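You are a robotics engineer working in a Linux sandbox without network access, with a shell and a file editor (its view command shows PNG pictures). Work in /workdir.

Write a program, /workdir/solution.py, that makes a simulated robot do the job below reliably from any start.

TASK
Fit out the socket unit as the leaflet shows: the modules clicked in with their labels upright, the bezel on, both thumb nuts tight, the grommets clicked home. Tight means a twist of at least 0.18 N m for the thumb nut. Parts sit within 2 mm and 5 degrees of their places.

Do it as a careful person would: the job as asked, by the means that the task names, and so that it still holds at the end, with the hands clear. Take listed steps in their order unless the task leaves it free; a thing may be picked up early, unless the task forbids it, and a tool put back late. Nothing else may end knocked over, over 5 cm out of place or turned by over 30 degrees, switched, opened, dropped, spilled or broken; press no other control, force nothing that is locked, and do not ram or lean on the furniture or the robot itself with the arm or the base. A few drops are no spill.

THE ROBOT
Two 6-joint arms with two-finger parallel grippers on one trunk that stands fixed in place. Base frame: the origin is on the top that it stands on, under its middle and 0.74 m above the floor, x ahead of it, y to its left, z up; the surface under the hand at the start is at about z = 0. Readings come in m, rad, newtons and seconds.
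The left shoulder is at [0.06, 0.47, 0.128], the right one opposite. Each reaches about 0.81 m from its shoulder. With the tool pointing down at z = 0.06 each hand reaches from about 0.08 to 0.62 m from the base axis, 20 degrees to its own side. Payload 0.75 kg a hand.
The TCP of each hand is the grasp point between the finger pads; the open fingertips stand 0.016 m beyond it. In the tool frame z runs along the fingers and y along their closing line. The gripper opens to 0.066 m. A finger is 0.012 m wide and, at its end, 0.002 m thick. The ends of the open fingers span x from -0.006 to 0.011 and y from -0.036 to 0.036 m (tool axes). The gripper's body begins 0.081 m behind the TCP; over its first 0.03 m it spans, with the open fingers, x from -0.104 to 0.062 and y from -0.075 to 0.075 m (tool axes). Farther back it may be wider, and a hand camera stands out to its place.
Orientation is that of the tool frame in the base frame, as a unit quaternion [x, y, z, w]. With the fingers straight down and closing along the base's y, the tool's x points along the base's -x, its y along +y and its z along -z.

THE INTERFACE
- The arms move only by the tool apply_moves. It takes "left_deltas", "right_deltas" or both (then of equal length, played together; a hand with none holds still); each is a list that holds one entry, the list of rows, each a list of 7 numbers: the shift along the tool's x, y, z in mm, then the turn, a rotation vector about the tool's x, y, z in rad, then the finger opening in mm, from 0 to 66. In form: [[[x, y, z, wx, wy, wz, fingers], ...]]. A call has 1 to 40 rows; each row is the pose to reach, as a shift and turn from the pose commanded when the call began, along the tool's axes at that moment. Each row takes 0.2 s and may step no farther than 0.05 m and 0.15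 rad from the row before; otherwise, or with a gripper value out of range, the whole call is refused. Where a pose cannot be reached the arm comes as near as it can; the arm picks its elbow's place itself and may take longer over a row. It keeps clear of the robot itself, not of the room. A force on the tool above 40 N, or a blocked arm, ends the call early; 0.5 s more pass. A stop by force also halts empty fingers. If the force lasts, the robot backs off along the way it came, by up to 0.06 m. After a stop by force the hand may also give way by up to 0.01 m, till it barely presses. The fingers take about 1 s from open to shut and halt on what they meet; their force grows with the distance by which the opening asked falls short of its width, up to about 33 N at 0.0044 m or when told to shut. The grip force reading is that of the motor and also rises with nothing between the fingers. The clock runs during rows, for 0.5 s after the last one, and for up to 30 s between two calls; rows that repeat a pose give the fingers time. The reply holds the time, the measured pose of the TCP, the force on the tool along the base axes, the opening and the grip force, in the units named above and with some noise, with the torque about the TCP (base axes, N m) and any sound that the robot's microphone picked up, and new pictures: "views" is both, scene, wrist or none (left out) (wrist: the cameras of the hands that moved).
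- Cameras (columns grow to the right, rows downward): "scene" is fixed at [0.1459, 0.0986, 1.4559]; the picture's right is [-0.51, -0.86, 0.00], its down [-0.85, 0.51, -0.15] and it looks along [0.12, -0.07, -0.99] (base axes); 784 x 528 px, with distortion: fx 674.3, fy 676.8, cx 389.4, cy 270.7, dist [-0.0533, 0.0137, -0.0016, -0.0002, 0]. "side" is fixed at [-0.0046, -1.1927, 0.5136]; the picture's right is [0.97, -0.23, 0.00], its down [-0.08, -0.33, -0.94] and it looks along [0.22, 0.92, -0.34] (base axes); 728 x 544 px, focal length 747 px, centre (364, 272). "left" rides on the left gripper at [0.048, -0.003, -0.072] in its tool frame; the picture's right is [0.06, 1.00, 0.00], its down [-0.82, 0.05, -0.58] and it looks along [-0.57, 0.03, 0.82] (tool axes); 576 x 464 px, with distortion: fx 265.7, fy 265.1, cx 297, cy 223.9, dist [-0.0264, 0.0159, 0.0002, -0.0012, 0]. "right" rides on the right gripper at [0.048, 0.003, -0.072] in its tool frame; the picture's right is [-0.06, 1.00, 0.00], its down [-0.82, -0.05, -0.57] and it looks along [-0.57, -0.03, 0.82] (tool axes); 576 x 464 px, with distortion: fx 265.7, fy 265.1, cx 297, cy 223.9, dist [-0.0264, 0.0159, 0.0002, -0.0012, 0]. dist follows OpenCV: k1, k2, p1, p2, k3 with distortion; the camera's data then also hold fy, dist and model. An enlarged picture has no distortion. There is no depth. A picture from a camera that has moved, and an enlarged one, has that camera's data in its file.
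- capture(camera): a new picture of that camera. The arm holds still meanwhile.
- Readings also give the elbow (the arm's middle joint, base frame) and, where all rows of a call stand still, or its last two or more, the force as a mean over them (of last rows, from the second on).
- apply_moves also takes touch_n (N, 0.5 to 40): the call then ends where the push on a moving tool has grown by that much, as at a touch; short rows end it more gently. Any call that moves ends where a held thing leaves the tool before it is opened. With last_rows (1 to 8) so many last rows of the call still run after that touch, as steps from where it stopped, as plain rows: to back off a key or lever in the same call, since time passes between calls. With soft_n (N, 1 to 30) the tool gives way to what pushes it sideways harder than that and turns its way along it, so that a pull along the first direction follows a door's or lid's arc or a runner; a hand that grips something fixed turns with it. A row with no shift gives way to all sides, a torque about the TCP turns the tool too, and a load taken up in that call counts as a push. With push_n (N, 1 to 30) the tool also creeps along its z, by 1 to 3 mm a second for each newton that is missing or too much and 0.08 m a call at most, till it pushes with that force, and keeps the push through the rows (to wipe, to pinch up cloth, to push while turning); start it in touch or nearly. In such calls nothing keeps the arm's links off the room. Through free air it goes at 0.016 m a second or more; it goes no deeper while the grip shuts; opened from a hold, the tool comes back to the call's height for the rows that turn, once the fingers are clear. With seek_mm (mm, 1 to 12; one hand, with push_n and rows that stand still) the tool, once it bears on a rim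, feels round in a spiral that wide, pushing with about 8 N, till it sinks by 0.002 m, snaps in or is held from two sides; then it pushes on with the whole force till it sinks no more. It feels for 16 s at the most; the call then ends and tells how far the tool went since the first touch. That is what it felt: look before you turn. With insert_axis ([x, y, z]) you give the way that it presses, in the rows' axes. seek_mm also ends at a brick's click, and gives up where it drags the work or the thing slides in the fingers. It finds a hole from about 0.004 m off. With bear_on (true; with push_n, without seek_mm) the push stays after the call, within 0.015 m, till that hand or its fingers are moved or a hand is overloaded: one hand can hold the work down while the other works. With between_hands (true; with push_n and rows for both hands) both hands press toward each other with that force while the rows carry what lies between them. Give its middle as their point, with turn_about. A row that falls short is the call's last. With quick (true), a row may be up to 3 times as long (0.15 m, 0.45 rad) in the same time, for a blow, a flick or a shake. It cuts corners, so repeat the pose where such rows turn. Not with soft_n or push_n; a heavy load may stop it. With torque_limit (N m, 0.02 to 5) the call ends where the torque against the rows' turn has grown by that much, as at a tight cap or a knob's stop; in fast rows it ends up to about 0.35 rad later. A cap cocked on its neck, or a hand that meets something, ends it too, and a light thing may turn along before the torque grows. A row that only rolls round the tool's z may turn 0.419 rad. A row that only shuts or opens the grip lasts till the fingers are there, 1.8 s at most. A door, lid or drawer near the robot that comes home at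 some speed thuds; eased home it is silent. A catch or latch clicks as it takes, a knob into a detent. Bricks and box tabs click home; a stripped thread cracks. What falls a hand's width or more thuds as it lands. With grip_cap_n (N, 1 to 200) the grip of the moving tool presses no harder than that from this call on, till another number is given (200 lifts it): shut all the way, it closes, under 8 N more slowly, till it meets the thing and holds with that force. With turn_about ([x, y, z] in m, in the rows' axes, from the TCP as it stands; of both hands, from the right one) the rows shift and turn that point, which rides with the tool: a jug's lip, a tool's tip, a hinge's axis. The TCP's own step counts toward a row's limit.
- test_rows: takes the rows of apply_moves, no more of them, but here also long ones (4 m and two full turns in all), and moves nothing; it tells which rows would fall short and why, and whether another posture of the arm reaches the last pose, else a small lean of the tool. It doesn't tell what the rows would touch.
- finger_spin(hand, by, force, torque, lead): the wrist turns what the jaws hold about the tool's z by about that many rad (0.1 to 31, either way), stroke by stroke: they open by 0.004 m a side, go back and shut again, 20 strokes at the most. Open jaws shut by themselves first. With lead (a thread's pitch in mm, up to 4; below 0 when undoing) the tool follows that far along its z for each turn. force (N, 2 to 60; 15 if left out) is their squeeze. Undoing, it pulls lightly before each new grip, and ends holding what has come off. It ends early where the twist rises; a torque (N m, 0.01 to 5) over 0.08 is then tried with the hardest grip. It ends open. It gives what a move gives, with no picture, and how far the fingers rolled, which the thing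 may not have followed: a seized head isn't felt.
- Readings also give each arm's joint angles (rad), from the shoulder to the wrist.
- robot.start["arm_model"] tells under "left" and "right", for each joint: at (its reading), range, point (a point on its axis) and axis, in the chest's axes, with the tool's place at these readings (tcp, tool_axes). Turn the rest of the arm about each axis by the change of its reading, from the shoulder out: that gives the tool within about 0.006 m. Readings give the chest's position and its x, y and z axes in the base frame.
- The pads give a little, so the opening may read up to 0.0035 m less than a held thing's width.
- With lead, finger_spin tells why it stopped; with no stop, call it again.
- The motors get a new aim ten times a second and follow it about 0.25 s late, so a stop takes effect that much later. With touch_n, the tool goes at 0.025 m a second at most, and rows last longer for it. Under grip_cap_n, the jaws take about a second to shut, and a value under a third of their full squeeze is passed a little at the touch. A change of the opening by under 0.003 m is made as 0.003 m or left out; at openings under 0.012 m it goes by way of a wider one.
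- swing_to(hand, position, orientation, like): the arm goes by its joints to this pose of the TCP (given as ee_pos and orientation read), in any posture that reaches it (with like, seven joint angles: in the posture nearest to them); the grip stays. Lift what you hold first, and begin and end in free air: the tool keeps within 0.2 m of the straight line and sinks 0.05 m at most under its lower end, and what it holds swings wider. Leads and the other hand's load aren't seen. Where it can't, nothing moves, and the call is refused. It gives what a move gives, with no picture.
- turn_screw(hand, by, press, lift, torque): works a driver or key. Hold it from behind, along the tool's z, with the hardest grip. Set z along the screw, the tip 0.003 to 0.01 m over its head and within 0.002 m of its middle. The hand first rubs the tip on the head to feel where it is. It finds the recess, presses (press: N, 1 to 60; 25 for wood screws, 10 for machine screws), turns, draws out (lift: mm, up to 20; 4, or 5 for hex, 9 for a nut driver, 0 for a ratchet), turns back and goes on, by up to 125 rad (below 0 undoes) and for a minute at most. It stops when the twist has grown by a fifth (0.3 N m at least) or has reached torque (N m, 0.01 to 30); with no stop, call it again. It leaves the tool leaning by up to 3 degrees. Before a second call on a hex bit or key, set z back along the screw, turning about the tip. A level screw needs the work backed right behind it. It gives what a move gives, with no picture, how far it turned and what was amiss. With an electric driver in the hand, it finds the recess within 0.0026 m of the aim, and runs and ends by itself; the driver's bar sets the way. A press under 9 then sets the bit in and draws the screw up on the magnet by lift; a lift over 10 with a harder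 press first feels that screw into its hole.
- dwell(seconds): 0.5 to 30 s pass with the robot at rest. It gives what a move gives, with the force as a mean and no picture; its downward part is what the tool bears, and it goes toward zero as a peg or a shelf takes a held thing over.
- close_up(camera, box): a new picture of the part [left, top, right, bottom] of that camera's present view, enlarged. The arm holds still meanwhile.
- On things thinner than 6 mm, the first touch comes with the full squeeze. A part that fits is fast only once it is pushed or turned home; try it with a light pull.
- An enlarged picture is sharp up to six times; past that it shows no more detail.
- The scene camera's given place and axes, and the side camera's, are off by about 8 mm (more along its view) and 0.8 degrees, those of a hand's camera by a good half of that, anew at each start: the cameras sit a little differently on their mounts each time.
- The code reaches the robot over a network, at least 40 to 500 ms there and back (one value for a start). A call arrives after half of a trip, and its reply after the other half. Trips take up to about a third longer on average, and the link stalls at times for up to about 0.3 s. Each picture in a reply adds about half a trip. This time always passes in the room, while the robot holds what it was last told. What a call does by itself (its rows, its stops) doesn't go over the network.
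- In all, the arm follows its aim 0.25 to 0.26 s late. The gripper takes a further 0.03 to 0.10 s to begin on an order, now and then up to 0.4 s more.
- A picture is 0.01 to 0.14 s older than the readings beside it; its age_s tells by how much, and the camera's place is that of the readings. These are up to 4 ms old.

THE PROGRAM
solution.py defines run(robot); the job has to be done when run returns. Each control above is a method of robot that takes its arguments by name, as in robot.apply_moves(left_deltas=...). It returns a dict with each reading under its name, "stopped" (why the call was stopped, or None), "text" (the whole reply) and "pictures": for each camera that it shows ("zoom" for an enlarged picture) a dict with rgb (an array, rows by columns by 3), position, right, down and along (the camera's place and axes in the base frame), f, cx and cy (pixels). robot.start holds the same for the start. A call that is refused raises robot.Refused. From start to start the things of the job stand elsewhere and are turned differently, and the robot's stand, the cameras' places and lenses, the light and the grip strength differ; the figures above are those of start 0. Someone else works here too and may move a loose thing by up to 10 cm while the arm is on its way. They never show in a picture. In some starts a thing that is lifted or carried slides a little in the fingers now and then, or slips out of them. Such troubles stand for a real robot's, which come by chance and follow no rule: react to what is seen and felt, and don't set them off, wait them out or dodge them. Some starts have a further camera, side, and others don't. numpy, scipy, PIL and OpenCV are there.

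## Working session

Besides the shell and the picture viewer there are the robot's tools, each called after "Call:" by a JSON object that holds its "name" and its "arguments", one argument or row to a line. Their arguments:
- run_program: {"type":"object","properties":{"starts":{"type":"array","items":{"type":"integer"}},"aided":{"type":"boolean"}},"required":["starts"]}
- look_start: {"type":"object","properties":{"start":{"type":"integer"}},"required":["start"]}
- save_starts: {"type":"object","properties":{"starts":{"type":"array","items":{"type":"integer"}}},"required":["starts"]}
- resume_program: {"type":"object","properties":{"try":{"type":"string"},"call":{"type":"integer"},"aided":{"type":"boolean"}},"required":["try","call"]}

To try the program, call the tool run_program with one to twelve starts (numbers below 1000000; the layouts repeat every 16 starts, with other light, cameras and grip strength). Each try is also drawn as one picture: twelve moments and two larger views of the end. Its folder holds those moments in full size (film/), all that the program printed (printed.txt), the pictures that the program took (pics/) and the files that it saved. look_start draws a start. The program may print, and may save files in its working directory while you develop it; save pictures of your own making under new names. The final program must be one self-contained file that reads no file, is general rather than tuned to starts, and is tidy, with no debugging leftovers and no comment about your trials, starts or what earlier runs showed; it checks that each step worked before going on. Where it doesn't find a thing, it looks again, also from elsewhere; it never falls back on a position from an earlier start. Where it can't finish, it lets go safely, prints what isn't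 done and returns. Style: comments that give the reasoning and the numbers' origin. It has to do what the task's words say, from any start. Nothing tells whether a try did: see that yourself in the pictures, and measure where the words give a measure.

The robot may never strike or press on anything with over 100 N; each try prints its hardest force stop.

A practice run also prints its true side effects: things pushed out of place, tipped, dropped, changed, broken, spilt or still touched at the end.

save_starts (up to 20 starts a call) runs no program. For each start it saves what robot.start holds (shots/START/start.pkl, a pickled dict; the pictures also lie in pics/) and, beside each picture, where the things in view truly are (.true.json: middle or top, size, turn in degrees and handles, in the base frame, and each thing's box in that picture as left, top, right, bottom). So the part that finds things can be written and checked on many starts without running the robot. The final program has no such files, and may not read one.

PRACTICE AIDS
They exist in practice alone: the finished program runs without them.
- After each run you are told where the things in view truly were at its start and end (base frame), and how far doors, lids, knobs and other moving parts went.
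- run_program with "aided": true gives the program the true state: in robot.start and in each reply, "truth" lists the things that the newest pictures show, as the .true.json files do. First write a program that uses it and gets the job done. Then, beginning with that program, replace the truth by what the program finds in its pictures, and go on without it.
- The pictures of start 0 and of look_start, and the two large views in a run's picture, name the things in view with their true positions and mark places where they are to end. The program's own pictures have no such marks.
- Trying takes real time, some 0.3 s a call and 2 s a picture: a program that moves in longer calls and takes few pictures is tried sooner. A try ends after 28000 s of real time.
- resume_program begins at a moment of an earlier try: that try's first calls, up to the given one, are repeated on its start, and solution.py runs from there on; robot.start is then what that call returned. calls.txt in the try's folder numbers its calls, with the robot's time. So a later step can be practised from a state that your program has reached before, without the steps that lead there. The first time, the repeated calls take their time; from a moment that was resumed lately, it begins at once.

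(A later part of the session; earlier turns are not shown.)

```bash
cd /workdir; cat src/i_do.py
```

```text
# ---------------------------------------------------------------- handling the parts

def read_face(view, part):
    """Turn an upright module's pose the way its face shows, for its outline doesn't tell."""
    def darkest(x, y, z):
        """The darker tones in a square of 7 mm round a point of the face."""
        grid = np.array([(x + dx, y + dy, z) for dx in np.arange(-3.5, 4, 0.5) for dy in np.arange(-3.5, 4, 0.5)])
        return np.percentile(sample(view.tones(), view.project(carry(part.pose, grid * MM))).max(axis=-1), 12)

    if part.kind is MAINS:
        # The pin holes lie 10 mm from the middle, 4 mm down in the recess, and belong along x.
        right, wrong = ((darkest(x, y, -4) + darkest(-x, -y, -4)) / 2 for x, y in ((10, 0), (0, 10)))
        angle = np.pi / 2
    elif part.kind.colour in LABELLED:
        # The port lies about 7 mm from the middle, and the label farther out on the other side.
        right, wrong, angle = darkest(0, -7, 0), darkest(0, 7, 0), np.pi
    else:
        right, wrong, angle = 0, 1, 0
    P('   face', part.name, float(right), float(wrong))
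    if wrong < right:
        part.pose = part.pose @ turn(Z * angle)
    part.read = abs(right - wrong) > 0.2


class Handler(Bench):
    """Takes parts up and sets them down."""

    def measure(self, arm, thing):
        """A close look with a hand's camera; the scene camera may have been 15 mm off."""
        view = arm.look(thing.around(0.015))
        others, settled = self.solids(thing), thing.kind.settled(thing.pose)
        score, pose = fit_near(view, thing, swivelled(thing, settled, range(-8, 9, 4)), 0.02, others)
        if score < 0.72:        # from afar, one way of lying can be taken for another
            place = self.relief(but=thing).drape(thing.middle() * (1, 1, 0) + Z * LOW)
            score, pose = max((score + 0.02, pose), fit_lying(view, thing, place, others), key=SCORE)
        if score < SURE:
            thing.lose()
            raise Mishap(f"the {thing.name} isn't where it was")
        thing.pose = pose
        if pose[2, 2] > 0.9:
            read_face(view, thing)

    def take(self, part):
        for _ in range(4):
            choice = Plan(self, part).taking()
            if not choice:
                part.lose()
                self.hunt(part)
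                raise Mishap(f"no way was found to take the {part.name} to its place")
            arm, grasp, way = choice
            before, opening = part.kind.settled(part.pose), min(grasp.width + GAPE, WIDE)
            part.tried[arm, grasp] += 0.7
            arm.asked = opening
            self.travel(arm, raised(self.way_out(part) @ part.pose @ way, HOVER))
            if not self.undisturbed():
                part.tried.clear()
                raise Mishap("something has been moved")
            self.measure(arm, part)
            tool, ideal, out = part.pose @ way, part.kind.settled(part.pose) @ way, self.way_out(part)
            planned, now = awkwardness(arm, self.relief(but=part), out @ np.array([before @ way, ideal]), opening)
            if norm(gap(before, part.pose)[3:]) < 0.2 and now < planned + REGRASP and arm.allows(ideal, opening):
                break
            part.tried[arm, grasp] -= 0.6
        else:
            raise Mishap(f"the {part.name} can't be taken")
        arm.line(raised(out @ out @ tool, 0.6 * HOVER))
        arm.line(tool)
        arm.settle(tool, 1.2 * MM)
        arm.grip(0)
        arm.load, arm.grasp, arm.hold = part, grasp, inv(grasp.pose)
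        part.pose = ideal @ arm.hold
        P('   grip', arm.opening, grasp.width)
        if not arm.holds():
            raise Mishap(f"the fingers missed the {part.name}")
        if out[:3, 3].any():
            arm.line(raised(out @ out @ tool, 5 * MM))
        arm.line(raised(out @ out @ tool, HOVER))
        self.inspect(arm)
        return arm

    def inspect(self, arm, view=None):
        """How the part lies in the fingers: the pads set it square, but it can slide and swivel on them."""
        part = arm.load
        view = view or arm.look(part.around(0.01, arm.pose @ arm.hold))
        pads = arm.pose @ shift(TIPS - Z * 4 * MM)
        starts = [pads @ shift(0, 0, slide * MM) @ turn(Y * swivel * DEG) @ inv(pads) @ arm.pose @ arm.hold
                  for slide, swivel in ((3, 0), (-3, 0), (0, 10), (0, -10), (0, 22), (0, -22))]
        fit = track(view, part.shape, arm.pose @ arm.hold, doubt([3, 1.5, 3], [0.7, 5, 0.7], arm.pose), (), starts)
        if fit.support < 0.3:
            raise Mishap(f"the {part.name} doesn't lie in the fingers as it should")
        arm.hold = inv(arm.pose) @ fit.pose

    def release(self, arm, gape):
        arm.load.pose, arm.load = arm.pose @ arm.hold, None
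        arm.grip(arm.grasp.width + gape)

    def set_down(self, arm, spot):
        part = arm.load
        self.travel(arm, raised(spot, HOVER) @ inv(arm.hold))
        self.inspect(arm)
        tool = spot @ inv(arm.hold)
        arm.line(raised(tool, 8 * MM))
        arm.settle(raised(tool, 8 * MM), 1.5 * MM)
        # The height is right to a millimetre, and aimed 3 mm deeper, the soft arm presses with about 10 N.
        arm.line(raised(tool, -3 * MM), step=6 * MM, free=False)
        P('   set down', gap(tool, arm.pose) * 1000, arm.force)
        self.release(arm, GAPE)
        part.pose = part.kind.rested(part.pose)
        arm.line(raised(tool, HOVER))


def roll_range(arm, relief):
    """The angles between which the wrist can roll from where it is, with the hand's body clear."""
    angles = np.arange(-2.8, 2.85, 0.1)
    points, ranks = hand_points(round(arm.asked / MM))
    poses = arm.chain.pose(np.array([(*arm.q[:5], angle) for angle in angles]) + arm.offsets)
    for rank in (4, 3):         # next to the stand's pole, the smaller margin has to do
        blocked = angles[relief.spare(poses, points[ranks == 3], rank) < 0]
        low = max([-2.8, *(blocked[blocked < arm.q[5] - 0.2] + 0.1)])
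        high = min([2.8, *(blocked[blocked > arm.q[5] + 0.2] - 0.1)])
        if high - low > 1.5:
            break
    return low, high


def twist_tight(arm, limit):
    """Turn a held nut on in small steps; tells whether it got tight, or else still runs free.

    On a free nut it reads up to 0.1 N m, from the wrist's friction and noise, so 0.32 is asked
    of it where 0.18 is needed. A seated nut's twist grows by 0.03 N m a step, but it dips
    for some steps where the fingers slide off one of the nut's ridges.
    """
    twists = [0.0]
    while arm.aim[5] < limit and len(twists) < 25 and (
            np.mean(twists[-2:]) > 0.02 * min(len(twists) - 3, 6) - 0.03 or np.sum(np.array(twists) > 0.13) > 1):
        arm.roll(arm.aim[5] + 0.04)
        twists.append(arm.twist)
        if np.mean(twists[-2:]) > 0.32:
            P('   twists', np.array(twists))
            return True
    P('   twists', np.array(twists))
    return False


class Fitter(Handler):
    """Fits the parts one by one."""

    def measure_housing(self, arm):
        view, housing, others = arm.look(), self.housing, ()
        if arm.load:
            self.inspect(arm, view)
            others = placed(arm.pose @ arm.hold, arm.load.shape.solids)
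        score, pose = fit_near(view, housing, swivelled(housing, housing.pose, (0, -2, 2)), 0.012, others)
        if score < SURE - 0.05:
            housing.lose()
            raise Mishap("the housing isn't where it was")
        housing.pose = pose

    def sight(self, arm):
        """One picture shows both the part in the fingers and the housing round its place."""
        housing, part = self.housing, arm.load
        place = (housing.pose @ part.seat)[:3, 3]
        view = arm.look(np.vstack([cube(place, 0.04), part.around(0.005, arm.pose @ arm.hold)]))
        self.inspect(arm, view)
        fit = track(view, housing.shape, housing.pose, doubt([1.2] * 3, [0.3] * 3),
                    placed(arm.pose @ arm.hold, part.shape.solids),
                    [shift(2.5 * MM * side * axis) @ housing.pose for axis in (X, Y, Z) for side in (-1, 1)])
        if fit.support < 0.35:
            raise Mishap("the housing isn't where it was")
        housing.pose = fit.pose

    def line_up(self, arm, same):
        """Bring the part to 3 mm over its hole; gives the tool's pose for any height over the seat."""
        seat, entry = arm.load.seat @ same, arm.load.kind.entry

        def tool(lift):
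            return self.housing.pose @ raised(seat, lift) @ inv(arm.hold)

        self.travel(arm, tool(entry + 35 * MM))
        self.measure_housing(arm)
        # At 13 mm it is still above the caps next to it, between which it has 2 mm of room.
        for lift, within in ((entry + 13 * MM, 1.5 * MM), (entry + 3 * MM, 0.7 * MM)):
            for _ in range(3):
                arm.line(tool(lift))
                arm.settle(tool(lift), within)
                self.sight(arm)
                if arm.miss(tool(lift)) < within + 1 * MM:
                    break
            P('   lined', lift, arm.settle(tool(lift), within))
        return tool

    def lower(self, arm, tool, lift):
        """Aim the tool at that height; gives the height that it has truly reached."""
        arm.line(tool(lift), step=5 * MM, free=False)
        P('   lower', lift, gap(tool(0), arm.pose) * 1000, arm.force)
        return gap(tool(0), arm.pose)[2]

    def lodge(self, part, lift):
        part.lift = lift
        self.housing.shape = self.assembly()

    def plug_in(self, arm, same):
        """Bring a part into its bay or hole, or onto its studs, as far as it goes with no force."""
        part = arm.load
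        entry, clicks = part.kind.entry, arm.clicks
        tool = self.line_up(arm, same)
        # A nut's bore has 0.2 mm of room and next to no lead-in, so it always has to be felt for.
        lift = self.lower(arm, tool, entry + 1 * MM if part.kind is NUT else entry - 8 * MM)
        if lift > entry - 3 * MM:
            arm.seek()
            offset = gap(tool(0), arm.pose)[:3]
            lift, self.housing.pose = offset[2], shift(offset * (0.5, 0.5, 0)) @ self.housing.pose
            P('   seek', offset * 1000, arm.force, sound(arm.reply))
        if lift > entry - 3 * MM or not arm.holds():
            raise Mishap(f"the {part.name} met the rim of its place")
        # The fingertips stay above the caps; a part that clicks comes to rest at 11 to 14 mm anyway.
        tips = carry(tool(0), np.vstack(finger_prisms(arm.opening)))[:, 2].min() - self.housing.pose[2, 3]
        deepest = CAP - tips if part.kind is BEZEL else max(CAP + 2 * MM - tips, 11 * MM)
        if lift > deepest + 1 * MM:
            self.lower(arm, tool, deepest)
        # A part that has caught on something swivels or slides in the fingers while the hand goes on.
        self.inspect(arm)
        corners = carry(inv(self.housing.pose @ part.seat @ same) @ arm.pose @ arm.hold, part.shape.corners)
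        P('   in', (corners - part.shape.corners)[:, 2].max() * 1000)
        if (corners - part.shape.corners)[:, 2].max() > entry - 2 * MM:
            raise Mishap(f"the {part.name} has caught on its way in")
        self.release(arm, 8 * MM)
        part.seat = part.seat @ same
        self.lodge(part, part.kind.perch)
        arm.line(raised(arm.pose, 35 * MM))
        part.clicked = arm.clicks > clicks

    def proud(self, arm, part):
        """Look how far a part that has been put in stands over its seat."""
        seat = self.housing.pose @ part.seat
        view = arm.look(part.around(0.02, seat))
        others = placed(self.housing.pose, self.assembly(but=part).solids)
        fits = [refine([view], part.shape, raised(seat, lift * MM), doubt([0.7, 0.7, 3], [1, 1, 1]), None, others,
                       np.array([1.5, 0.8, 0.4, 0.2]) * MM) for lift in np.arange(0, part.kind.entry / MM - 2, 5.5)]
        P('   proud', np.array([(f.support, gap(seat, f.pose)[2] * 1000) for f in fits]).ravel())
        fit = max(fits, key=lambda fit: fit.support)
        # An empty bay has much the same outline as a cap, so the colour has to be there too.
        if fit.support < 0.4 or hue_share(view, part.shape, fit.pose, others) < 0.15:
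            part.lose(seat[:3, 3])
            part.clicked = False
            self.lodge(part, None)
            raise Mishap(f"the {part.name} isn't in its place")
        self.lodge(part, gap(seat, fit.pose)[2])
        return part.lift

    def approach(self, part):
        """Bring the upright fingers of the arm with the easier reach over a part that has been put in.

        Gives that arm, and its tool's pose for any height of the fingertips over the seated part's top.
        """
        pushes, relief = part.kind.pushes, self.relief()
        tools = self.housing.pose @ raised(part.seat, part.lift + 8 * MM) @ np.array([push.pose for push in pushes])
        costs = [awkwardness(arm, relief, tools, pushes[0].width) + 0.5 * norm(arm.pose[:3, 3] - tools[0, :3, 3])
                 + 0.1 * np.abs(arm.joints(tools)[:, 5] - arm.q[5])
                 + 10 * max(norm((tools[0, :3, 3] - arm.chain.shoulder)[:2]) - 0.45, 0) for arm in self.arms]
        if np.min(costs) == np.inf:
            raise Mishap(f"the {part.name} is out of reach")
        a, k = np.unravel_index(np.argmin(costs), np.shape(costs))
        arm = self.arms[a]

        def tool(lift):
            return self.housing.pose @ raised(part.seat, lift) @ pushes[k].pose

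        arm.asked = pushes[k].width
        self.travel(arm, tool(70 * MM))
        self.measure_housing(arm)
        self.proud(arm, part)
        return arm, tool

    def confirm(self, arm, tool, part, felt):
        """A part counts as fitted when it was felt to be so, and is then seen to be down."""
        arm.line(tool(70 * MM))
        self.lodge(part, 0.0 if felt else part.lift)
        self.measure_housing(arm)
        # The camera reads heights up to 2.5 mm high, where the bevels' edges mislead it.
        part.fitted = self.proud(arm, part) < 3.5 * MM and felt
        if part.fitted:
            self.lodge(part, 0.0)

    def press(self, part):
        """Click a part home. The click comes at 18 to 35 N as read; one more push after it seats the part fully."""
        arm, tool = self.approach(part)
        clicks, firm = arm.clicks, False
        arm.line(tool(part.lift + 5 * MM))
        arm.settle(tool(part.lift + 5 * MM), 1 * MM)
        with contextlib.suppress(Mishap):
            self.lower(arm, tool, part.lift - 3 * MM)
            for force in range(13, 40, 3):
                firm, part.clicked = force > 24, part.clicked or arm.clicks > clicks
                arm.bear(tool(gap(tool(0), arm.pose)[2]), force)
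                P('   press', arm.name, force, gap(tool(0), arm.pose) * 1000, arm.force, sound(arm.reply))
                if part.clicked or arm.force[2] > 34.5:
                    break
        part.clicked |= arm.clicks > clicks
        height = gap(tool(0), arm.pose)[2]
        if part.clicked and height < 3 * MM:
            arm.line(tool(70 * MM))
            self.lodge(part, 0.0)
            part.fitted = True
        else:
            self.confirm(arm, tool, part, part.clicked or (firm and height < 2 * MM))

    def tighten(self, part):
        """Run a nut down its six turns in fast strokes of the wrist, then tighten it in small steps."""
        arm, tool = self.approach(part)
        work = tool(-9 * MM) @ shift(TIPS * X)      # 5 mm above the bezel, the wrist's axis on the stud
        arm.line(work)
        arm.settle(work, 1 * MM)
        low, high = roll_range(arm, self.relief())
        # Aimed at the middle of their friction, the other joints let the nut lead the hand.
        rest = arm.joints(work) - arm.play(arm.q)[0]
        tight, seated, turned = False, True, 0.0
        while not tight and turned < 10 * 2 * np.pi:
            arm.send([np.r_[rest[:5], arm.aim[5]]])
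            arm.roll(low)
            # A fast stroke stops late, so there the fingers hold lightly and slip before the thread can strip.
            arm.grip(0, grip_cap_n=200 if seated else 9)
            if arm.opening < 22 * MM:
                raise Mishap(f"the fingers missed the {part.name}")
            if seated:
                tight, seated = twist_tight(arm, high), False
            else:
                with contextlib.suppress(Mishap):
                    arm.roll(high, torque_limit=0.08)
                seated = bool(arm.reply["stopped"]) or arm.twist > 0.12
            turned += max(arm.q[5] - low, 1)
            P('   stroke', gap(work, arm.pose)[:3] * 1000, arm.force, arm.opening, arm.twist, arm.q[5], low, high, sound(arm.reply))
            arm.grip(part.kind.pushes[0].width, grip_cap_n=200)
        arm.roll(arm.joints(work)[5])
        self.confirm(arm, tool, part, tight)

    def check_bezel(self, part):
        """Once it is on both studs, they guide it past the caps, and it drops the last 7 mm by itself."""
        self.confirm(*self.approach(part), part, True)
        if part.lift > 6 * MM:      # it lies on the caps, and has to be taken anew
            part.pose = self.housing.pose @ raised(part.seat, part.lift)
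            self.lodge(part, None)

    def advance(self, part):
        """The next step for this part, from where it now is."""
        arm = next((arm for arm in self.arms if arm.load is part), None)
        if part.lift is not None:
            return {NUT: self.tighten, BEZEL: self.check_bezel}.get(part.kind, self.press)(part)
        arm = arm or self.take(part)
        same, spot = Plan(self, part).bringing(arm)
        P(part.name, arm.name, arm.grasp.yaw, arm.grasp.lean, arm.grasp.flip, None if spot is None else spot[:3, 3])
        if spot is None:
            self.plug_in(arm, same)
        else:
            self.set_down(arm, spot)

    def dropped(self, arm):
        """A part that was lost right over its place may have fallen into it, so it is looked for there first."""
        part, pose, arm.load = arm.load, arm.pose @ arm.hold, None
        if self.housing.pose is not None and norm(gap(self.housing.pose @ part.seat, pose)[:2]) < 12 * MM:
            self.lodge(part, part.kind.perch)
        else:
            part.lose(pose[:3, 3])

    def recover(self):
        """After a mishap: feel what the hands still hold, and lift them clear."""
        for arm in self.arms:
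            with contextlib.suppress(Mishap, self.robot.Refused):
                if arm.load:
                    arm.grip(0)
                    if not arm.holds():
                        self.dropped(arm)
                if not arm.load and arm.asked == 0:
                    arm.grip(arm.opening + GAPE, grip_cap_n=200)
            with contextlib.suppress(Mishap, self.robot.Refused):
                if arm.pose[2, 3] < 0.13:
                    arm.line(raised(arm.pose, 45 * MM))

    def fit(self, part):
        for _ in range(18):
            try:
                self.find([self.housing, part])
                if self.housing.pose is None or part.pose is None:
                    print(f"The {part.name if part.pose is None else self.housing.name} wasn't found.")
                    break
                self.advance(part)
            except (Mishap, self.robot.Refused) as mishap:
                print(f"Trying anew: {mishap}.")
                self.recover()
            if part.fitted:
                break

    def leave(self):
        """Put down what the hands still hold, and take them clear of the work."""
        for arm in self.arms:
            with contextlib.suppress(Mishap, self.robot.Refused):
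                if arm.load:
                    self.set_down(arm, arm.load.pose)
            if arm.load:        # then it is lowered where it is, till it touches
                with contextlib.suppress(Mishap, self.robot.Refused):
                    arm.line(raised(arm.pose, -arm.pose[2, 3]), step=8 * MM, free=False, touch_n=10)
                with contextlib.suppress(Mishap, self.robot.Refused):
                    self.release(arm, GAPE)
            self.recover()
            with contextlib.suppress(Mishap, self.robot.Refused):
                self.park(arm)
```

```bash
cd /workdir; cat src/d_arm.py src/e_parts.py src/j_run.py
```

```text
# ---------------------------------------------------------------- moving an arm

TIPS = np.array([3, 0, 16]) * MM        # the point between the fingertips, in the tool frame
WIDE = 66 * MM                          # the gripper's full opening


# Behind the fingers (tool frame, mm): their rail, the camera, the bracket opposite it, the wrist.
HAND_BODY = [slab(48, 150, -115, -80), slab(32, 40, -110, -62, 46), slab(96, 48, -155, -90, -68),
             drum(80, -230, -110, sides=8)]


def finger_prisms(opening):
    """The two wedge-shaped fingers in the tool frame."""
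    finger = np.vstack([slab(55, 24, -62, -44, 2, 15), slab(12, 3, 16, 16, 3, 1.5)[:4]]) + Y * opening / 2
    return [finger, finger * (1, -1, 1)]


class Mishap(Exception):
    """A step didn't go as planned; the part in hand has to be seen to afresh."""


class Arm(Camera):
    """One arm: where its tool truly is, and moves that allow for its sag and friction.

    The true joint angles are the read ones plus offsets, which calibrate() finds. A joint comes to
    rest at aim + sag - band when it was moving up, and at aim + sag + band when it was moving down.
    """
    STIFFNESS = np.array([43, 265, 227, 35, 50, 10])        # N m a radian, from the readings under load

    def __init__(self, robot, name):
        super().__init__(robot, name)
        self.chain = Chain(robot.start["arm_model"][name], robot.start["chest position"])
        self.offsets = np.zeros(6)
        self.learnt = np.zeros((2, 6))          # what is to be added to the usual sag and band
        self.clicks = 0                         # how many have been heard during its moves
        self.read(robot.start)
        self.mount = self.given_mount = inv(self.pose) @ given_pose(self.first)       # the camera in the tool frame
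        self.aim, self.asked = self.q, WIDE
        self.adrift = True                      # whether the commanded pose is known only roughly
        self.load = self.grasp = self.hold = None       # what it holds, how, and its pose in the tool frame

    def read(self, reply):
        T = shift(np.array(reply[self.name + "_ee_pos"], float))
        T[:3, :3] = Rotation.from_quat(reply[self.name + "_orientation"]).as_matrix()
        self.q = self.chain.inverse(T)
        self.opening = reply[self.name + "_gripper_width"]
        self.force = np.array(reply[self.name + "_contact_force"], float)
        self.twist = -T[:3, 2] @ reply[self.name + "_moment"]       # what resists a clockwise roll
        self.reply, self.clicks = reply, self.clicks + ("snap" in reply["text"])

    @property
    def pose(self):
        return self.chain.pose(self.q + self.offsets)

    def joints(self, T):
        return (self.chain.inverse(T) - self.offsets + np.pi) % (2 * np.pi) - np.pi

    def play(self, q):
        """Sag and band (rad); both grow with the lever that the arm's weight has about each joint."""
        T, points, axes = self.chain.forward(q)
        weights = np.array([[0, 0, 0], [.35, .35, .3], [0, .6, .4], [0, 0, 1], [0, 0, 1], [0, 0, 0]])
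        lever = np.cross(weights @ [points[2], points[4], T[:3, 3]] - points, axes)[:, 2]
        usual = np.array([lever * (0, 50, 42, 33, 20, 0), (2.5, 4.5, 3, 3, 3.5, 3.5) + np.abs(lever) * (0, 25, 20, 10, 0, 0)])
        return usual / 1000 + self.learnt

    def learn(self, sense):
        """After a move through free air, the joints that moved tell their sag and their friction."""
        sag, band = self.play(self.q)
        miss = (self.q - (self.aim + sag - sense * band)) * np.abs(sense)
        self.learnt = np.clip(self.learnt + (0.35 * miss, -0.2 * miss * sense), [[-0.012], [-0.003]], [[0.012], [0.005]])

    def send(self, aims, opening=None, **options):
        """Command these joint angles one after another, in as many rows and calls as that takes."""
        self.asked = self.asked if opening is None else opening
        stops = [self.aim, *aims]
        aims = np.vstack([way_between(a, b) for a, b in zip(stops, stops[1:])])
        for batch in np.array_split(aims, np.ceil(len(aims) / 24)):     # 24 rows turn by less than half a turn
            steps = inv(self.chain.pose(self.aim)) @ self.chain.pose(batch)
            self.play_rows([(*step[:3, 3] / MM, *rotvec(step)) for step in steps], batch[-1], **options)

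    def play_rows(self, rows, aim, **options):
        rows = [[float(v) for v in (*row, self.asked / MM)] for row in rows]
        self.note(self.robot.apply_moves(**{self.name + "_deltas": [rows]}, **options), aim)

    def note(self, reply, aim):
        """Take in the reply to a move. After a stop, the robot holds the arm where it has got to."""
        self.read(reply)
        self.aim = aim
        if reply["stopped"]:
            self.lose_aim()
            raise Mishap(f"the {self.name} arm was stopped: {reply['stopped']}")

    def lose_aim(self):
        self.aim, self.adrift = self.q - self.play(self.q)[0], True

    def roll(self, angle, **options):
        """Turn the wrist alone to that angle, in the long rows that are allowed for this."""
        by = angle - self.aim[5]
        angles = np.linspace(0, by, 2 + int(abs(by) / 0.41))[1:]
        self.play_rows([(0, 0, 0, 0, 0, a) for a in angles], np.r_[self.aim[:5], angle], **options)

    def seek(self):
        """Let the robot feel round for a hole under the load; the height tells whether it found one."""
        with contextlib.suppress(Mishap):
            self.grip(0, rows=2, push_n=6, seek_mm=4, insert_axis=(-self.chain.pose(self.aim)[2, :3]).tolist())
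        self.swing(self.q)      # the search may have left the commanded pose a centimetre to the side

    def follow(self, goals, free=True, **options):
        """Lead the joints through these angles; each is aimed past its goal by its friction."""
        last, aims, sense = self.q, [], np.zeros(6)
        for goal in goals:
            moves = np.abs(goal - last) > 0.7e-3
            sense = np.where(moves, np.sign(goal - last), sense)
            last = np.where(moves, goal, last)
            sag, band = self.play(goal)
            aims.append(goal - sag + sense * band)
        self.send(aims, **options)
        if free and not self.adrift:
            # Sag and friction explain up to 0.02 rad. Near its own body the robot silently cuts a move short.
            if np.abs(self.q - goals[-1]).max() > 0.02: P('   MISS', self.q - goals[-1])
            if np.abs(self.q - goals[-1]).max() > 0.03:
                self.lose_aim()
                raise Mishap(f"the {self.name} arm fell short of its goal")
            self.learn(sense)

    def allows(self, T, opening):
        """Whether the robot lets the tool go to T; it keeps the hand some 30 mm from the arm's own base."""
        if norm((T[:3, 3] - self.chain.shoulder)[:2]) > 0.27:
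            return True
        rows, spin = [], np.zeros(3)
        for step in inv(self.chain.pose(self.aim)) @ self.chain.pose(np.linspace(self.aim, self.joints(T), 20)):
            vector = rotvec(step)       # past half a turn, the long way round keeps the rows in step
            spin = min(vector, vector * (1 - 2 * np.pi / (norm(vector) + 1e-9)), key=lambda v: norm(v - spin))
            rows.append([float(v) for v in (*step[:3, 3] / MM, *spin, min(opening, WIDE) / MM)])
        short = re.search(r"fall short: row ([\d, ]+)", self.robot.test_rows(**{self.name + "_deltas": [rows]})["text"])
        return not short or str(len(rows)) not in short.group(1)

    def line(self, T, step=30 * MM, **options):
        """A straight move of the tool."""
        start = self.pose
        way = gap(start, T)
        count = int(np.ceil(max(norm(way[:3]) / step, norm(way[3:]) / (3.3 * step), 1)))
        goals = np.array([self.joints(nudge(start, way * (k + 1) / count)) for k in range(count)])
        low, high = self.chain.limits.T
        if np.abs(np.diff([self.q, *goals], axis=0)).max() > 1 or (np.clip(goals[-1], low, high) != goals[-1]).any():
            raise Mishap(f"the {self.name} arm's joints don't allow that move")
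        self.follow(goals, **options)

    def settle(self, T, within):
        """Correct until it is that close to its place.

        The joints step by 1.5 mrad, which is up to 0.8 mm for the large ones. So the last bit is
        left to the wrist, whose short lever gives fine steps for a tilt too slight to matter.
        """
        for _ in range(6):
            if self.miss(T) < within:
                break
            goal = self.joints(T)
            if self.miss(T) < 2 * MM and abs(gap(self.pose, T)[2]) < 1.5 * MM:
                _, points, axes = self.chain.forward(self.q + self.offsets)
                corners = carry(self.pose, self.corners())
                levers = np.stack([(np.cross(axes[k], corners - points[k]) * (1, 1, 0.2)).ravel() for k in (3, 4, 5)])
                goal = self.q + np.r_[0, 0, 0, np.linalg.lstsq(levers.T, self.misses(T).ravel(), rcond=None)[0]]
            self.follow([goal])
        return self.miss(T)

    def bear(self, T, force):
        """Push the fingertips straight down with some newtons, the tool being held up at about T.

        A deeper aim alone would also bend the wrist, whose side force jams a part in its hole.
        """
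        q = self.joints(T)
        _, points, axes = self.chain.forward(q + self.offsets)
        bend = force * np.cross(carry(T, TIPS) - points, axes)[:, 2] / self.STIFFNESS
        sag, band = self.play(q)
        aim = q - sag + bend + band * np.tanh(bend / band)
        self.send(np.linspace(self.aim, aim, 6)[1:])

    def corners(self):
        """The corners of the load, or else round the fingertips, in the tool frame."""
        return carry(self.hold, self.load.shape.corners) if self.load else cube(TIPS, 0.012)

    def misses(self, T):
        """How far each of them is from where it would be with the tool at T; height matters less."""
        return (carry(T, self.corners()) - carry(self.pose, self.corners())) * (1, 1, 0.2)

    def miss(self, T):
        return norm(self.misses(T)).max()

    def swing(self, q):
        """A long move by the joints; it also makes the commanded pose known again after a stop."""
        sense = np.sign(q - self.q) * (np.abs(q - self.q) > 0.02)
        sag, band = self.play(q)
        aim = q - sag + sense * band
        T = self.chain.pose(aim)
        self.note(self.robot.swing_to(hand=self.name, position=T[:3, 3].tolist(),
                                      orientation=Rotation.from_matrix(T[:3, :3]).as_quat().tolist(),
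                                      like=np.insert(aim * self.chain.sense, 2, 0.0).tolist()), aim)
        self.adrift = False

    def grip(self, opening, rows=1, **options):
        """Set the fingers' opening (m) with the arm at rest."""
        self.send([self.aim] * rows, min(opening, WIDE), **options)

    def holds(self):
        """Whether the shut fingers stand as far apart as the load is wide; the pads give by up to 3.5 mm."""
        return -5 * MM < self.opening - self.grasp.width < 2.5 * MM

    def frame(self, q=None):
        """What the whole picture would take in, now or from another posture, past the open fingers."""
        T = self.pose if q is None else self.chain.pose(q + self.offsets)
        return View(self.first, T @ self.mount, placed(T, map(planes_of, finger_prisms(WIDE))))

    def view(self, picture):
        """A picture of this hand's camera, placed by the calibrated arm."""
        fingers = placed(self.pose, map(planes_of, finger_prisms(self.opening)))
        view = View(picture, self.pose @ self.mount, fingers, self.gains)
        view.q = self.q
        return view

    def look(self, points=None):
        """The arm creeps on by some 0.4 mm after a move has ended, so it is let rest and read anew."""
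        self.read(self.robot.dwell(seconds=0.5))
        return super().look(points)

    def shadow(self):
        """Solids that hold the whole arm with room to spare, for what it may hide."""
        T, joints, _ = self.chain.forward(self.q + self.offsets)
        links = [np.vstack([cube(joints[k], 0.06), cube(joints[k + 1], 0.06)]) for k in (1, 2)]
        hand = carry(T, np.vstack([*HAND_BODY, *finger_prisms(0.07)]) * (1.15, 1.15, 1))
        return [planes_of(corners) for corners in (*links, hand)]


# ---------------------------------------------------------------- the parts (as measured, in mm)

HOUSING_TOP, CAP, MODULE_HEIGHT = 45 * MM, 9 * MM, 39 * MM
BIG_BAYS = [(x, 23.5) for x in (-46, 0, 46)]
SMALL_BAYS = [(23 * (k - 2.5), -23.5) for k in range(6)]
STUDS = [(-100, -32), (100, -32)]
CABLE_HOLES = [(-100, 26), (100, 26)]


class Grasp:
    """The tool's pose in a part's frame, and the width between the fingers.

    The fingers close along the part's y turned by yaw (or, endwise, along its z), lean about that
    line, and have the middle of their tips at the anchor. Flipped, the hand is turned half round.
    """

    def __init__(self, anchor, width, yaw, lean, flip, endwise=False, cost=0.0):
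        self.width, self.lean, self.cost = width * MM, lean, cost + endwise; self.yaw, self.flip = yaw, flip
        self.pose = (shift(np.multiply(anchor, MM)) @ turn(Z * yaw * DEG) @ turn(X * endwise * np.pi / 2)
                     @ turn(Y * lean * DEG) @ DOWN @ turn(Z * flip * np.pi) @ shift(-TIPS))


def grasps_round(widths, depth, height, past=0):
    """Grasps from all round a part; widths gives, for each yaw, its width at the top and at the foot.

    Coming from the side, the fingertips reach past a round part's axis, so that it can't squirt out.
    """
    grasps = []
    for yaw, (top, foot) in widths.items():
        for lean, flip in itertools.product((0, 12, 22, 32, 48, 57, 62, 90, 122, 150, 180), (0, 1)):
            # The lower corner of a leaning fingertip, 6 mm from its middle, keeps to the depth.
            x, z = (0, -depth + 6 * np.sin(lean * DEG)) if lean < 40 else (-past, -min(depth - 1, height / 3))
            z, width = (z, top) if lean < 110 else (min(8 - height, -height / 3), foot)
            grasps += [Grasp((side * x * (lean < 180), 0, z), width, yaw, side * lean, flip)
                       for side in (1, -1)[:1 + (0 < lean < 180)]]
    return grasps


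def grasps_endwise(height, leans):
    """Where its sides are hemmed in, a lying part can be fetched out by its face and its foot."""
    return [Grasp((0, 0, -height / 2), height, 0, lean, flip, endwise=True) for lean in leans for flip in (0, 1)]


class Kind:
    """A shape with its telling colour, the ways it can rest on the table and the ways to hold it.

    rests are poses over the table's origin, upright first. After a turn about its z by the
    period (degrees) its outline is the same, and after one by each of `same` the whole part is.
    entry is how far above its seat it first meets its bay, hole or stud, perch how far above it
    it then comes to rest by its weight, and pushes are the ways to set the fingertips on or round it.
    """

    def __init__(self, shape, colour, tips=(), period=360, same=(0,), grasps=(), lift=0.0,
                 entry=0.0, perch=0.0, pushes=()):
        self.shape, self.colour, self.period, self.grasps = shape, colour, period, list(grasps)
        self.entry, self.perch, self.pushes = entry * MM, perch * MM, pushes
        self.same = [turn(Z * angle * DEG) for angle in same]
        self.rests = [raised(self.grounded(turn(np.multiply(vector, DEG))), lift) for vector in ((0, 0, 0), *tips)]

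    def grounded(self, R):
        """The pose with that turn in which it touches the table, its middle over the origin."""
        x, y, _ = carry(R, self.shape.middle)
        return shift(-x, -y, -carry(R, self.shape.corners)[:, 2].min()) @ R

    def tumbled(self):
        """Many poses in which it may have come to lie after a fall; a large flat thing only tilts."""
        if len(self.rests) == 1:
            return [self.grounded(turn(np.r_[RANDOM.normal(0, 0.1, 2), 0]) @ turn(Z * angle * DEG))
                    for angle in np.arange(0, 360, 0.6)]
        count = 200 if self.period == 1 else 1200       # one of them is within some 12 degrees of any turn
        return [self.grounded(turn(v)) for v in Rotation.from_quat(RANDOM.normal(size=(count, 4))).as_rotvec()]

    def rested(self, T):
        """The nearest pose in which it would truly rest on the table."""
        rest = max(self.rests, key=lambda rest: rest[2, :3] @ T[2, :3])
        M = T[:3, :3] @ rest[:3, :3].T
        x, y, _ = carry(T, self.shape.middle)
        return shift(x, y, 0) @ turn(Z * np.arctan2(M[1, 0] - M[0, 1], M[0, 0] + M[1, 1])) @ rest

    def askew(self, T):
        """Whether a part leans or lies on something, by more than a camera's errors can make it seem."""
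        way = gap(self.rested(T), T)
        return bool(self.grasps) and (abs(way[2]) > 7 * MM or norm(way[3:]) > 6 * DEG)

    def settled(self, T):
        """How it truly lies, if it is seen at T."""
        return T if self.askew(T) else self.rested(T)

    def headings(self, rest, step):
        """That rest at all headings that look different."""
        span = self.period if abs(rest[2, 2]) > 0.9 else 360
        return [turn(Z * angle * DEG) @ rest for angle in np.arange(0, span, step)]


def housing_shape():
    """Its origin is the middle of its top, and y points to the row of big bays."""
    box = slab(250, 124, -45, 0)
    edges = edges_of(box)
    for place in CABLE_HOLES:
        edges += rim(drum(24.5, 0, -0.7, *place, sides=16))
    for place in BIG_BAYS + SMALL_BAYS:
        edges += rim(slab(42.5 if place in BIG_BAYS else 19.5, 41.5, 0, -0.7, *place))
    ends = np.array([(x, y, 0) for x in (-119, -80, 80, 119) for y in (-54, -18, 2, 54)]) * MM
    holes = np.array([(x, y + 4 * k, 0) for x, y in CABLE_HOLES + SMALL_BAYS for k in (-1, 0, 1)]) * MM
    studs = [drum(6, 0, 20, *place, sides=8) for place in STUDS]
    shape = Shape([box, *studs], edges, [("grey", ends), ("dark", holes)], step=5 * MM)
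    shape.solids[0] = planes_of(slab(250, 124, -45, -2))        # so as not to hide the bevelled mouths
    return shape


def pushes_on(opening, yaws):
    return [Grasp((0, 0, 0), opening, yaw, 0, flip) for yaw in yaws for flip in (0, 1)]


def module_kind(width, colour, pushes, marks=(), face=(), same=(0,)):
    """A cap on a body that is 3.3 mm narrower; the origin is the middle of the face."""
    cap, body = slab(width, 44.8, -8.9, 0), slab(width - 3.3, 41.5, -39, -8.9)
    paint = [*face, ("glossy" if face else colour, skin(cap, 5 * MM)), ("glossy", skin(body, 9 * MM))]
    shape = Shape([cap, body], edges_of(cap) + edges_of(body)[4:] + list(marks), paint)
    grasps = grasps_round({0: (44.8, 41.5), 90: (width, width - 3.3)}, 8, 39)
    if not face:        # never by the switch's rocker
        grasps += grasps_endwise(39, range(0, 360, 15))
    # Lying on a side, it rests on the cap's edge and the body's foot, 3 degrees from level.
    return Kind(shape, colour, [(0, 87, 0), (87, 0, 0), (180, 0, 0)], 180, same, grasps,
                entry=30, perch=11, pushes=pushes)


def nut_kind():
    body, faces = drum(28, -12.2, -1.5), drum(26.2, -14, 0)
    shape = Shape([np.vstack([body, faces])], edges_of(body) + edges_of(faces) + edges_of(drum(6.4, -14, 0, sides=10)),
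                  [("brass", (skin(body, 5 * MM) + Z * 1.5 * MM) * (1, 1, 1.31))])
    grasps = grasps_round({0: (28, 28)}, 10, 14, past=3) + grasps_endwise(14, (0, 15))
    kind = Kind(shape, "brass", [(0, 90, 0)], 1, range(0, 360, 30), grasps,
                entry=11, perch=6, pushes=pushes_on(38, range(0, 180, 30)))
    kind.same += [T @ shift(0, 0, -14 * MM) @ turn(X * np.pi) for T in kind.same]       # both faces are alike
    return kind


def grommet_kind():
    flange, top, stem = drum(33.9, -8.2, -1.3), drum(32.2, -1, 0), drum(23.3, -28, -8.2)
    edges = edges_of(flange) + rim(top) + rim(drum(15.5, 0, 0, sides=12)) + rim(drum(23.3, 0, -27))
    shape = Shape([np.vstack([flange, top[24:]]), stem], edges,
                  [("dark", np.vstack([skin(drum(33.9, -8.2, 0), 6 * MM), skin(stem, 8 * MM)]))])
    # It lies at 75 degrees; laid down at 88, which takes a smaller turn from upside down, it tips there.
    grasps = grasps_round({0: (33.9, 23.3)}, 8, 28, past=3) + grasps_endwise(28, (0, 15))
    return Kind(shape, "dark", [(0, 75, 0), (0, 88, 0), (180, 0, 0)], 1, range(0, 360, 30), grasps,
                entry=20, perch=1, pushes=pushes_on(20, range(0, 180, 30)))


def bezel_kind():
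    rails = ([slab(260, 21, -8, 0, 0, side * 57.5) for side in (-1, 1)]
             + [slab(60.5, 136, -8, 0, side * 99.75, 0) for side in (-1, 1)])
    edges = edges_of(slab(260, 136, -8, 0)) + edges_of(slab(139, 93.8, -8, 0))
    for hole, stud in zip(CABLE_HOLES, STUDS):
        edges += rim(drum(24.9, 0, 0, *hole, sides=16)) + rim(drum(7, 0, 0, *stud, sides=8))
    # The mirror images of the cable holes are solid, which tells its two ends apart.
    spots = [(x, y, 0) for x in (-121, -80, -40, 0, 40, 80, 121) for y in (-57, 57)]
    spots += [(x + k, -22, 0) for x, _ in CABLE_HOLES for k in (-7, 0, 7)]
    shape = Shape(rails, edges, [("light", np.array(spots) * MM)], step=5 * MM)
    # Only the long rails (21 mm) can be held. Its rest is 14 mm high, and its lowest millimetre is bevelled.
    # Where it has fallen onto something flat, the fingertips have to make do with half of its thickness.
    grasps = [Grasp((x, side * 57.5, -depth + 6 * np.sin(abs(lean) * DEG)), 21, 0, lean, flip, cost=cost)
              for depth, cost in ((7.3, 0), (4.2, 2.5)) for x in (0, -20, 20) for side in (-1, 1)
              for lean in (0, -12, 12, -22, 22, -32, 32) for flip in (0, 1)]
    return Kind(shape, "light", grasps=grasps, lift=15 * MM, entry=19, pushes=pushes_on(WIDE / MM, range(0, 180, 30)))


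def leaflet_shape():
    """A 420 x 297 mm sheet that leans back on a stand; the origin is under the middle of its lower edge."""
    lean = shift(0, 0, LEAFLET_FOOT) @ turn(X * LEAFLET_SLOPE)
    sheet = carry(lean, slab(420, 297, -2, 0, 0, 148.5))
    border = carry(lean, np.array([(x, y, 0) for x in np.linspace(-206, 206, 9) for y in (4, 293)]) * MM)
    shape = Shape([np.vstack([sheet, sheet * (1, 1, 0)])], rim(sheet), [("light", border)], step=8 * MM)
    shape.prisms = [carry(lean, slab(420, 15, -60, 0, 0, y)) for y in range(7, 300, 15)]     # a ramp in steps
    return shape


def carton_shape():
    box = slab(260, 200, -106, 0)
    return Shape([box], edges_of(box) + rim(slab(260, 50, 0, 0))[::2], [("card", skin(box, 40 * MM))], step=8 * MM)


LEAFLET_FOOT, LEAFLET_SLOPE = 8 * MM, 60 * DEG
HOUSING, BEZEL = Kind(housing_shape(), "grey"), bezel_kind()
NUT, GROMMET = nut_kind(), grommet_kind()
LEAFLET, CARTON = Kind(leaflet_shape(), "light"), Kind(carton_shape(), "card", period=180)
REST = Kind(Shape([slab(14, 152, -14, 0, x) for x in (-80, 80)] + [slab(172, 14, -14, 0)],
                  rim(slab(172, 150, 0, 0))), "card")
MAINS = module_kind(45.3, "light", pushes_on(20, range(0, 180, 30)), rim(drum(38, 0, 0)), same=(0, 180))
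# The fingers pass the switch's rocker, which mustn't be pressed, by 4 mm on either side.
SWITCH = module_kind(45.3, "red", pushes_on(37.5, [90]), rim(slab(29.5, 21.4, 0, 0, 0, -5.2)),
                     [("red", np.array([(x, y, 0) for x in (-10, -3, 3, 10) for y in (-12, -8, -3, 2)]) * MM)])
SWITCH.period = 360
LABELLED = {"green": "charging", "orange": "laptop", "purple": "video",
            "blue": "blue network", "yellow": "yellow network", "pink": "audio"}


class Thing:
    """One thing of the job: where it is known to be, and where it belongs in the housing's frame."""

    def __init__(self, name, kind, place=None, top=0.0):
        self.name, self.kind, self.shape, self.place = name, kind, kind.shape, place
        self.seat = None if place is None else shift(*np.multiply(place, MM), top)
        self.pose = None            # None while it has to be looked for
        self.last = np.array([0.3, 0, 0])       # where it was when it got lost; at first, the table's middle
        self.lift = None            # once it has been put into its place: how far it stands over its seat
        self.clicked = self.fitted = False
        self.watched = False        # whether the scene camera has seen it where it is
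        self.read = False           # whether its face has told which way round it is
        self.tried = collections.Counter()      # for an arm and a grasp, what their failures add to their cost

    def solids(self):
        return placed(self.pose, self.shape.solids)

    def middle(self):
        return carry(self.pose, self.shape.middle)

    def has_room(self, pose, solids):
        """Whether it could lie there; if not, what was seen is one of the other things."""
        middle, thickness = carry(pose, self.shape.middle), np.ptp(self.shape.corners, axis=0).min()
        return min(distance(middle, planes) for planes in solids) > thickness / 4

    def lose(self, where=None):
        self.last = self.middle() if where is None else where
        self.pose, self.read, self.watched = None, False, False

    def around(self, margin, pose=None):
        """Points that enclose it with a margin, for an enlarged picture."""
        corners = carry(self.pose if pose is None else pose, self.shape.corners)
        return np.vstack([corners + step for step in cube(0, margin)])


def parts_list():
    """The parts in the order of the leaflet's steps; every label is to be on the side of the big bays."""
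    return ([Thing("first mains module", MAINS, BIG_BAYS[0], CAP),
             Thing("second mains module", MAINS, BIG_BAYS[1], CAP),
             Thing("switch module", SWITCH, BIG_BAYS[2], CAP)]
            + [Thing(name + " module", module_kind(22.3, colour, pushes_on(28, [0])), bay, CAP)
               for (colour, name), bay in zip(LABELLED.items(), SMALL_BAYS)]
            + [Thing("bezel", BEZEL, (0, 0), 9 * MM)]
            + [Thing(name + " thumb nut", NUT, stud, 23 * MM) for name, stud in zip(("first", "second"), STUDS)]
            + [Thing(name + " grommet", GROMMET, hole, 17 * MM)
               for name, hole in zip(("first", "second"), CABLE_HOLES)])


def run(robot):
    fitter = Fitter(robot)
    try:
        fitter.survey()
        # The leaflet's steps build on each other, so none is begun unless those before it are done.
        for part in fitter.parts:
            fitter.fit(part)
            if not part.fitted:
                break
    except (Mishap, robot.Refused) as mishap:
        print(f"Giving up: {mishap}.")
    fitter.leave()
    left = [part.name for part in fitter.parts if not part.fitted]
    print("Not done: " + ", ".join(left) + "." if left else "The socket unit is fitted out.")
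```

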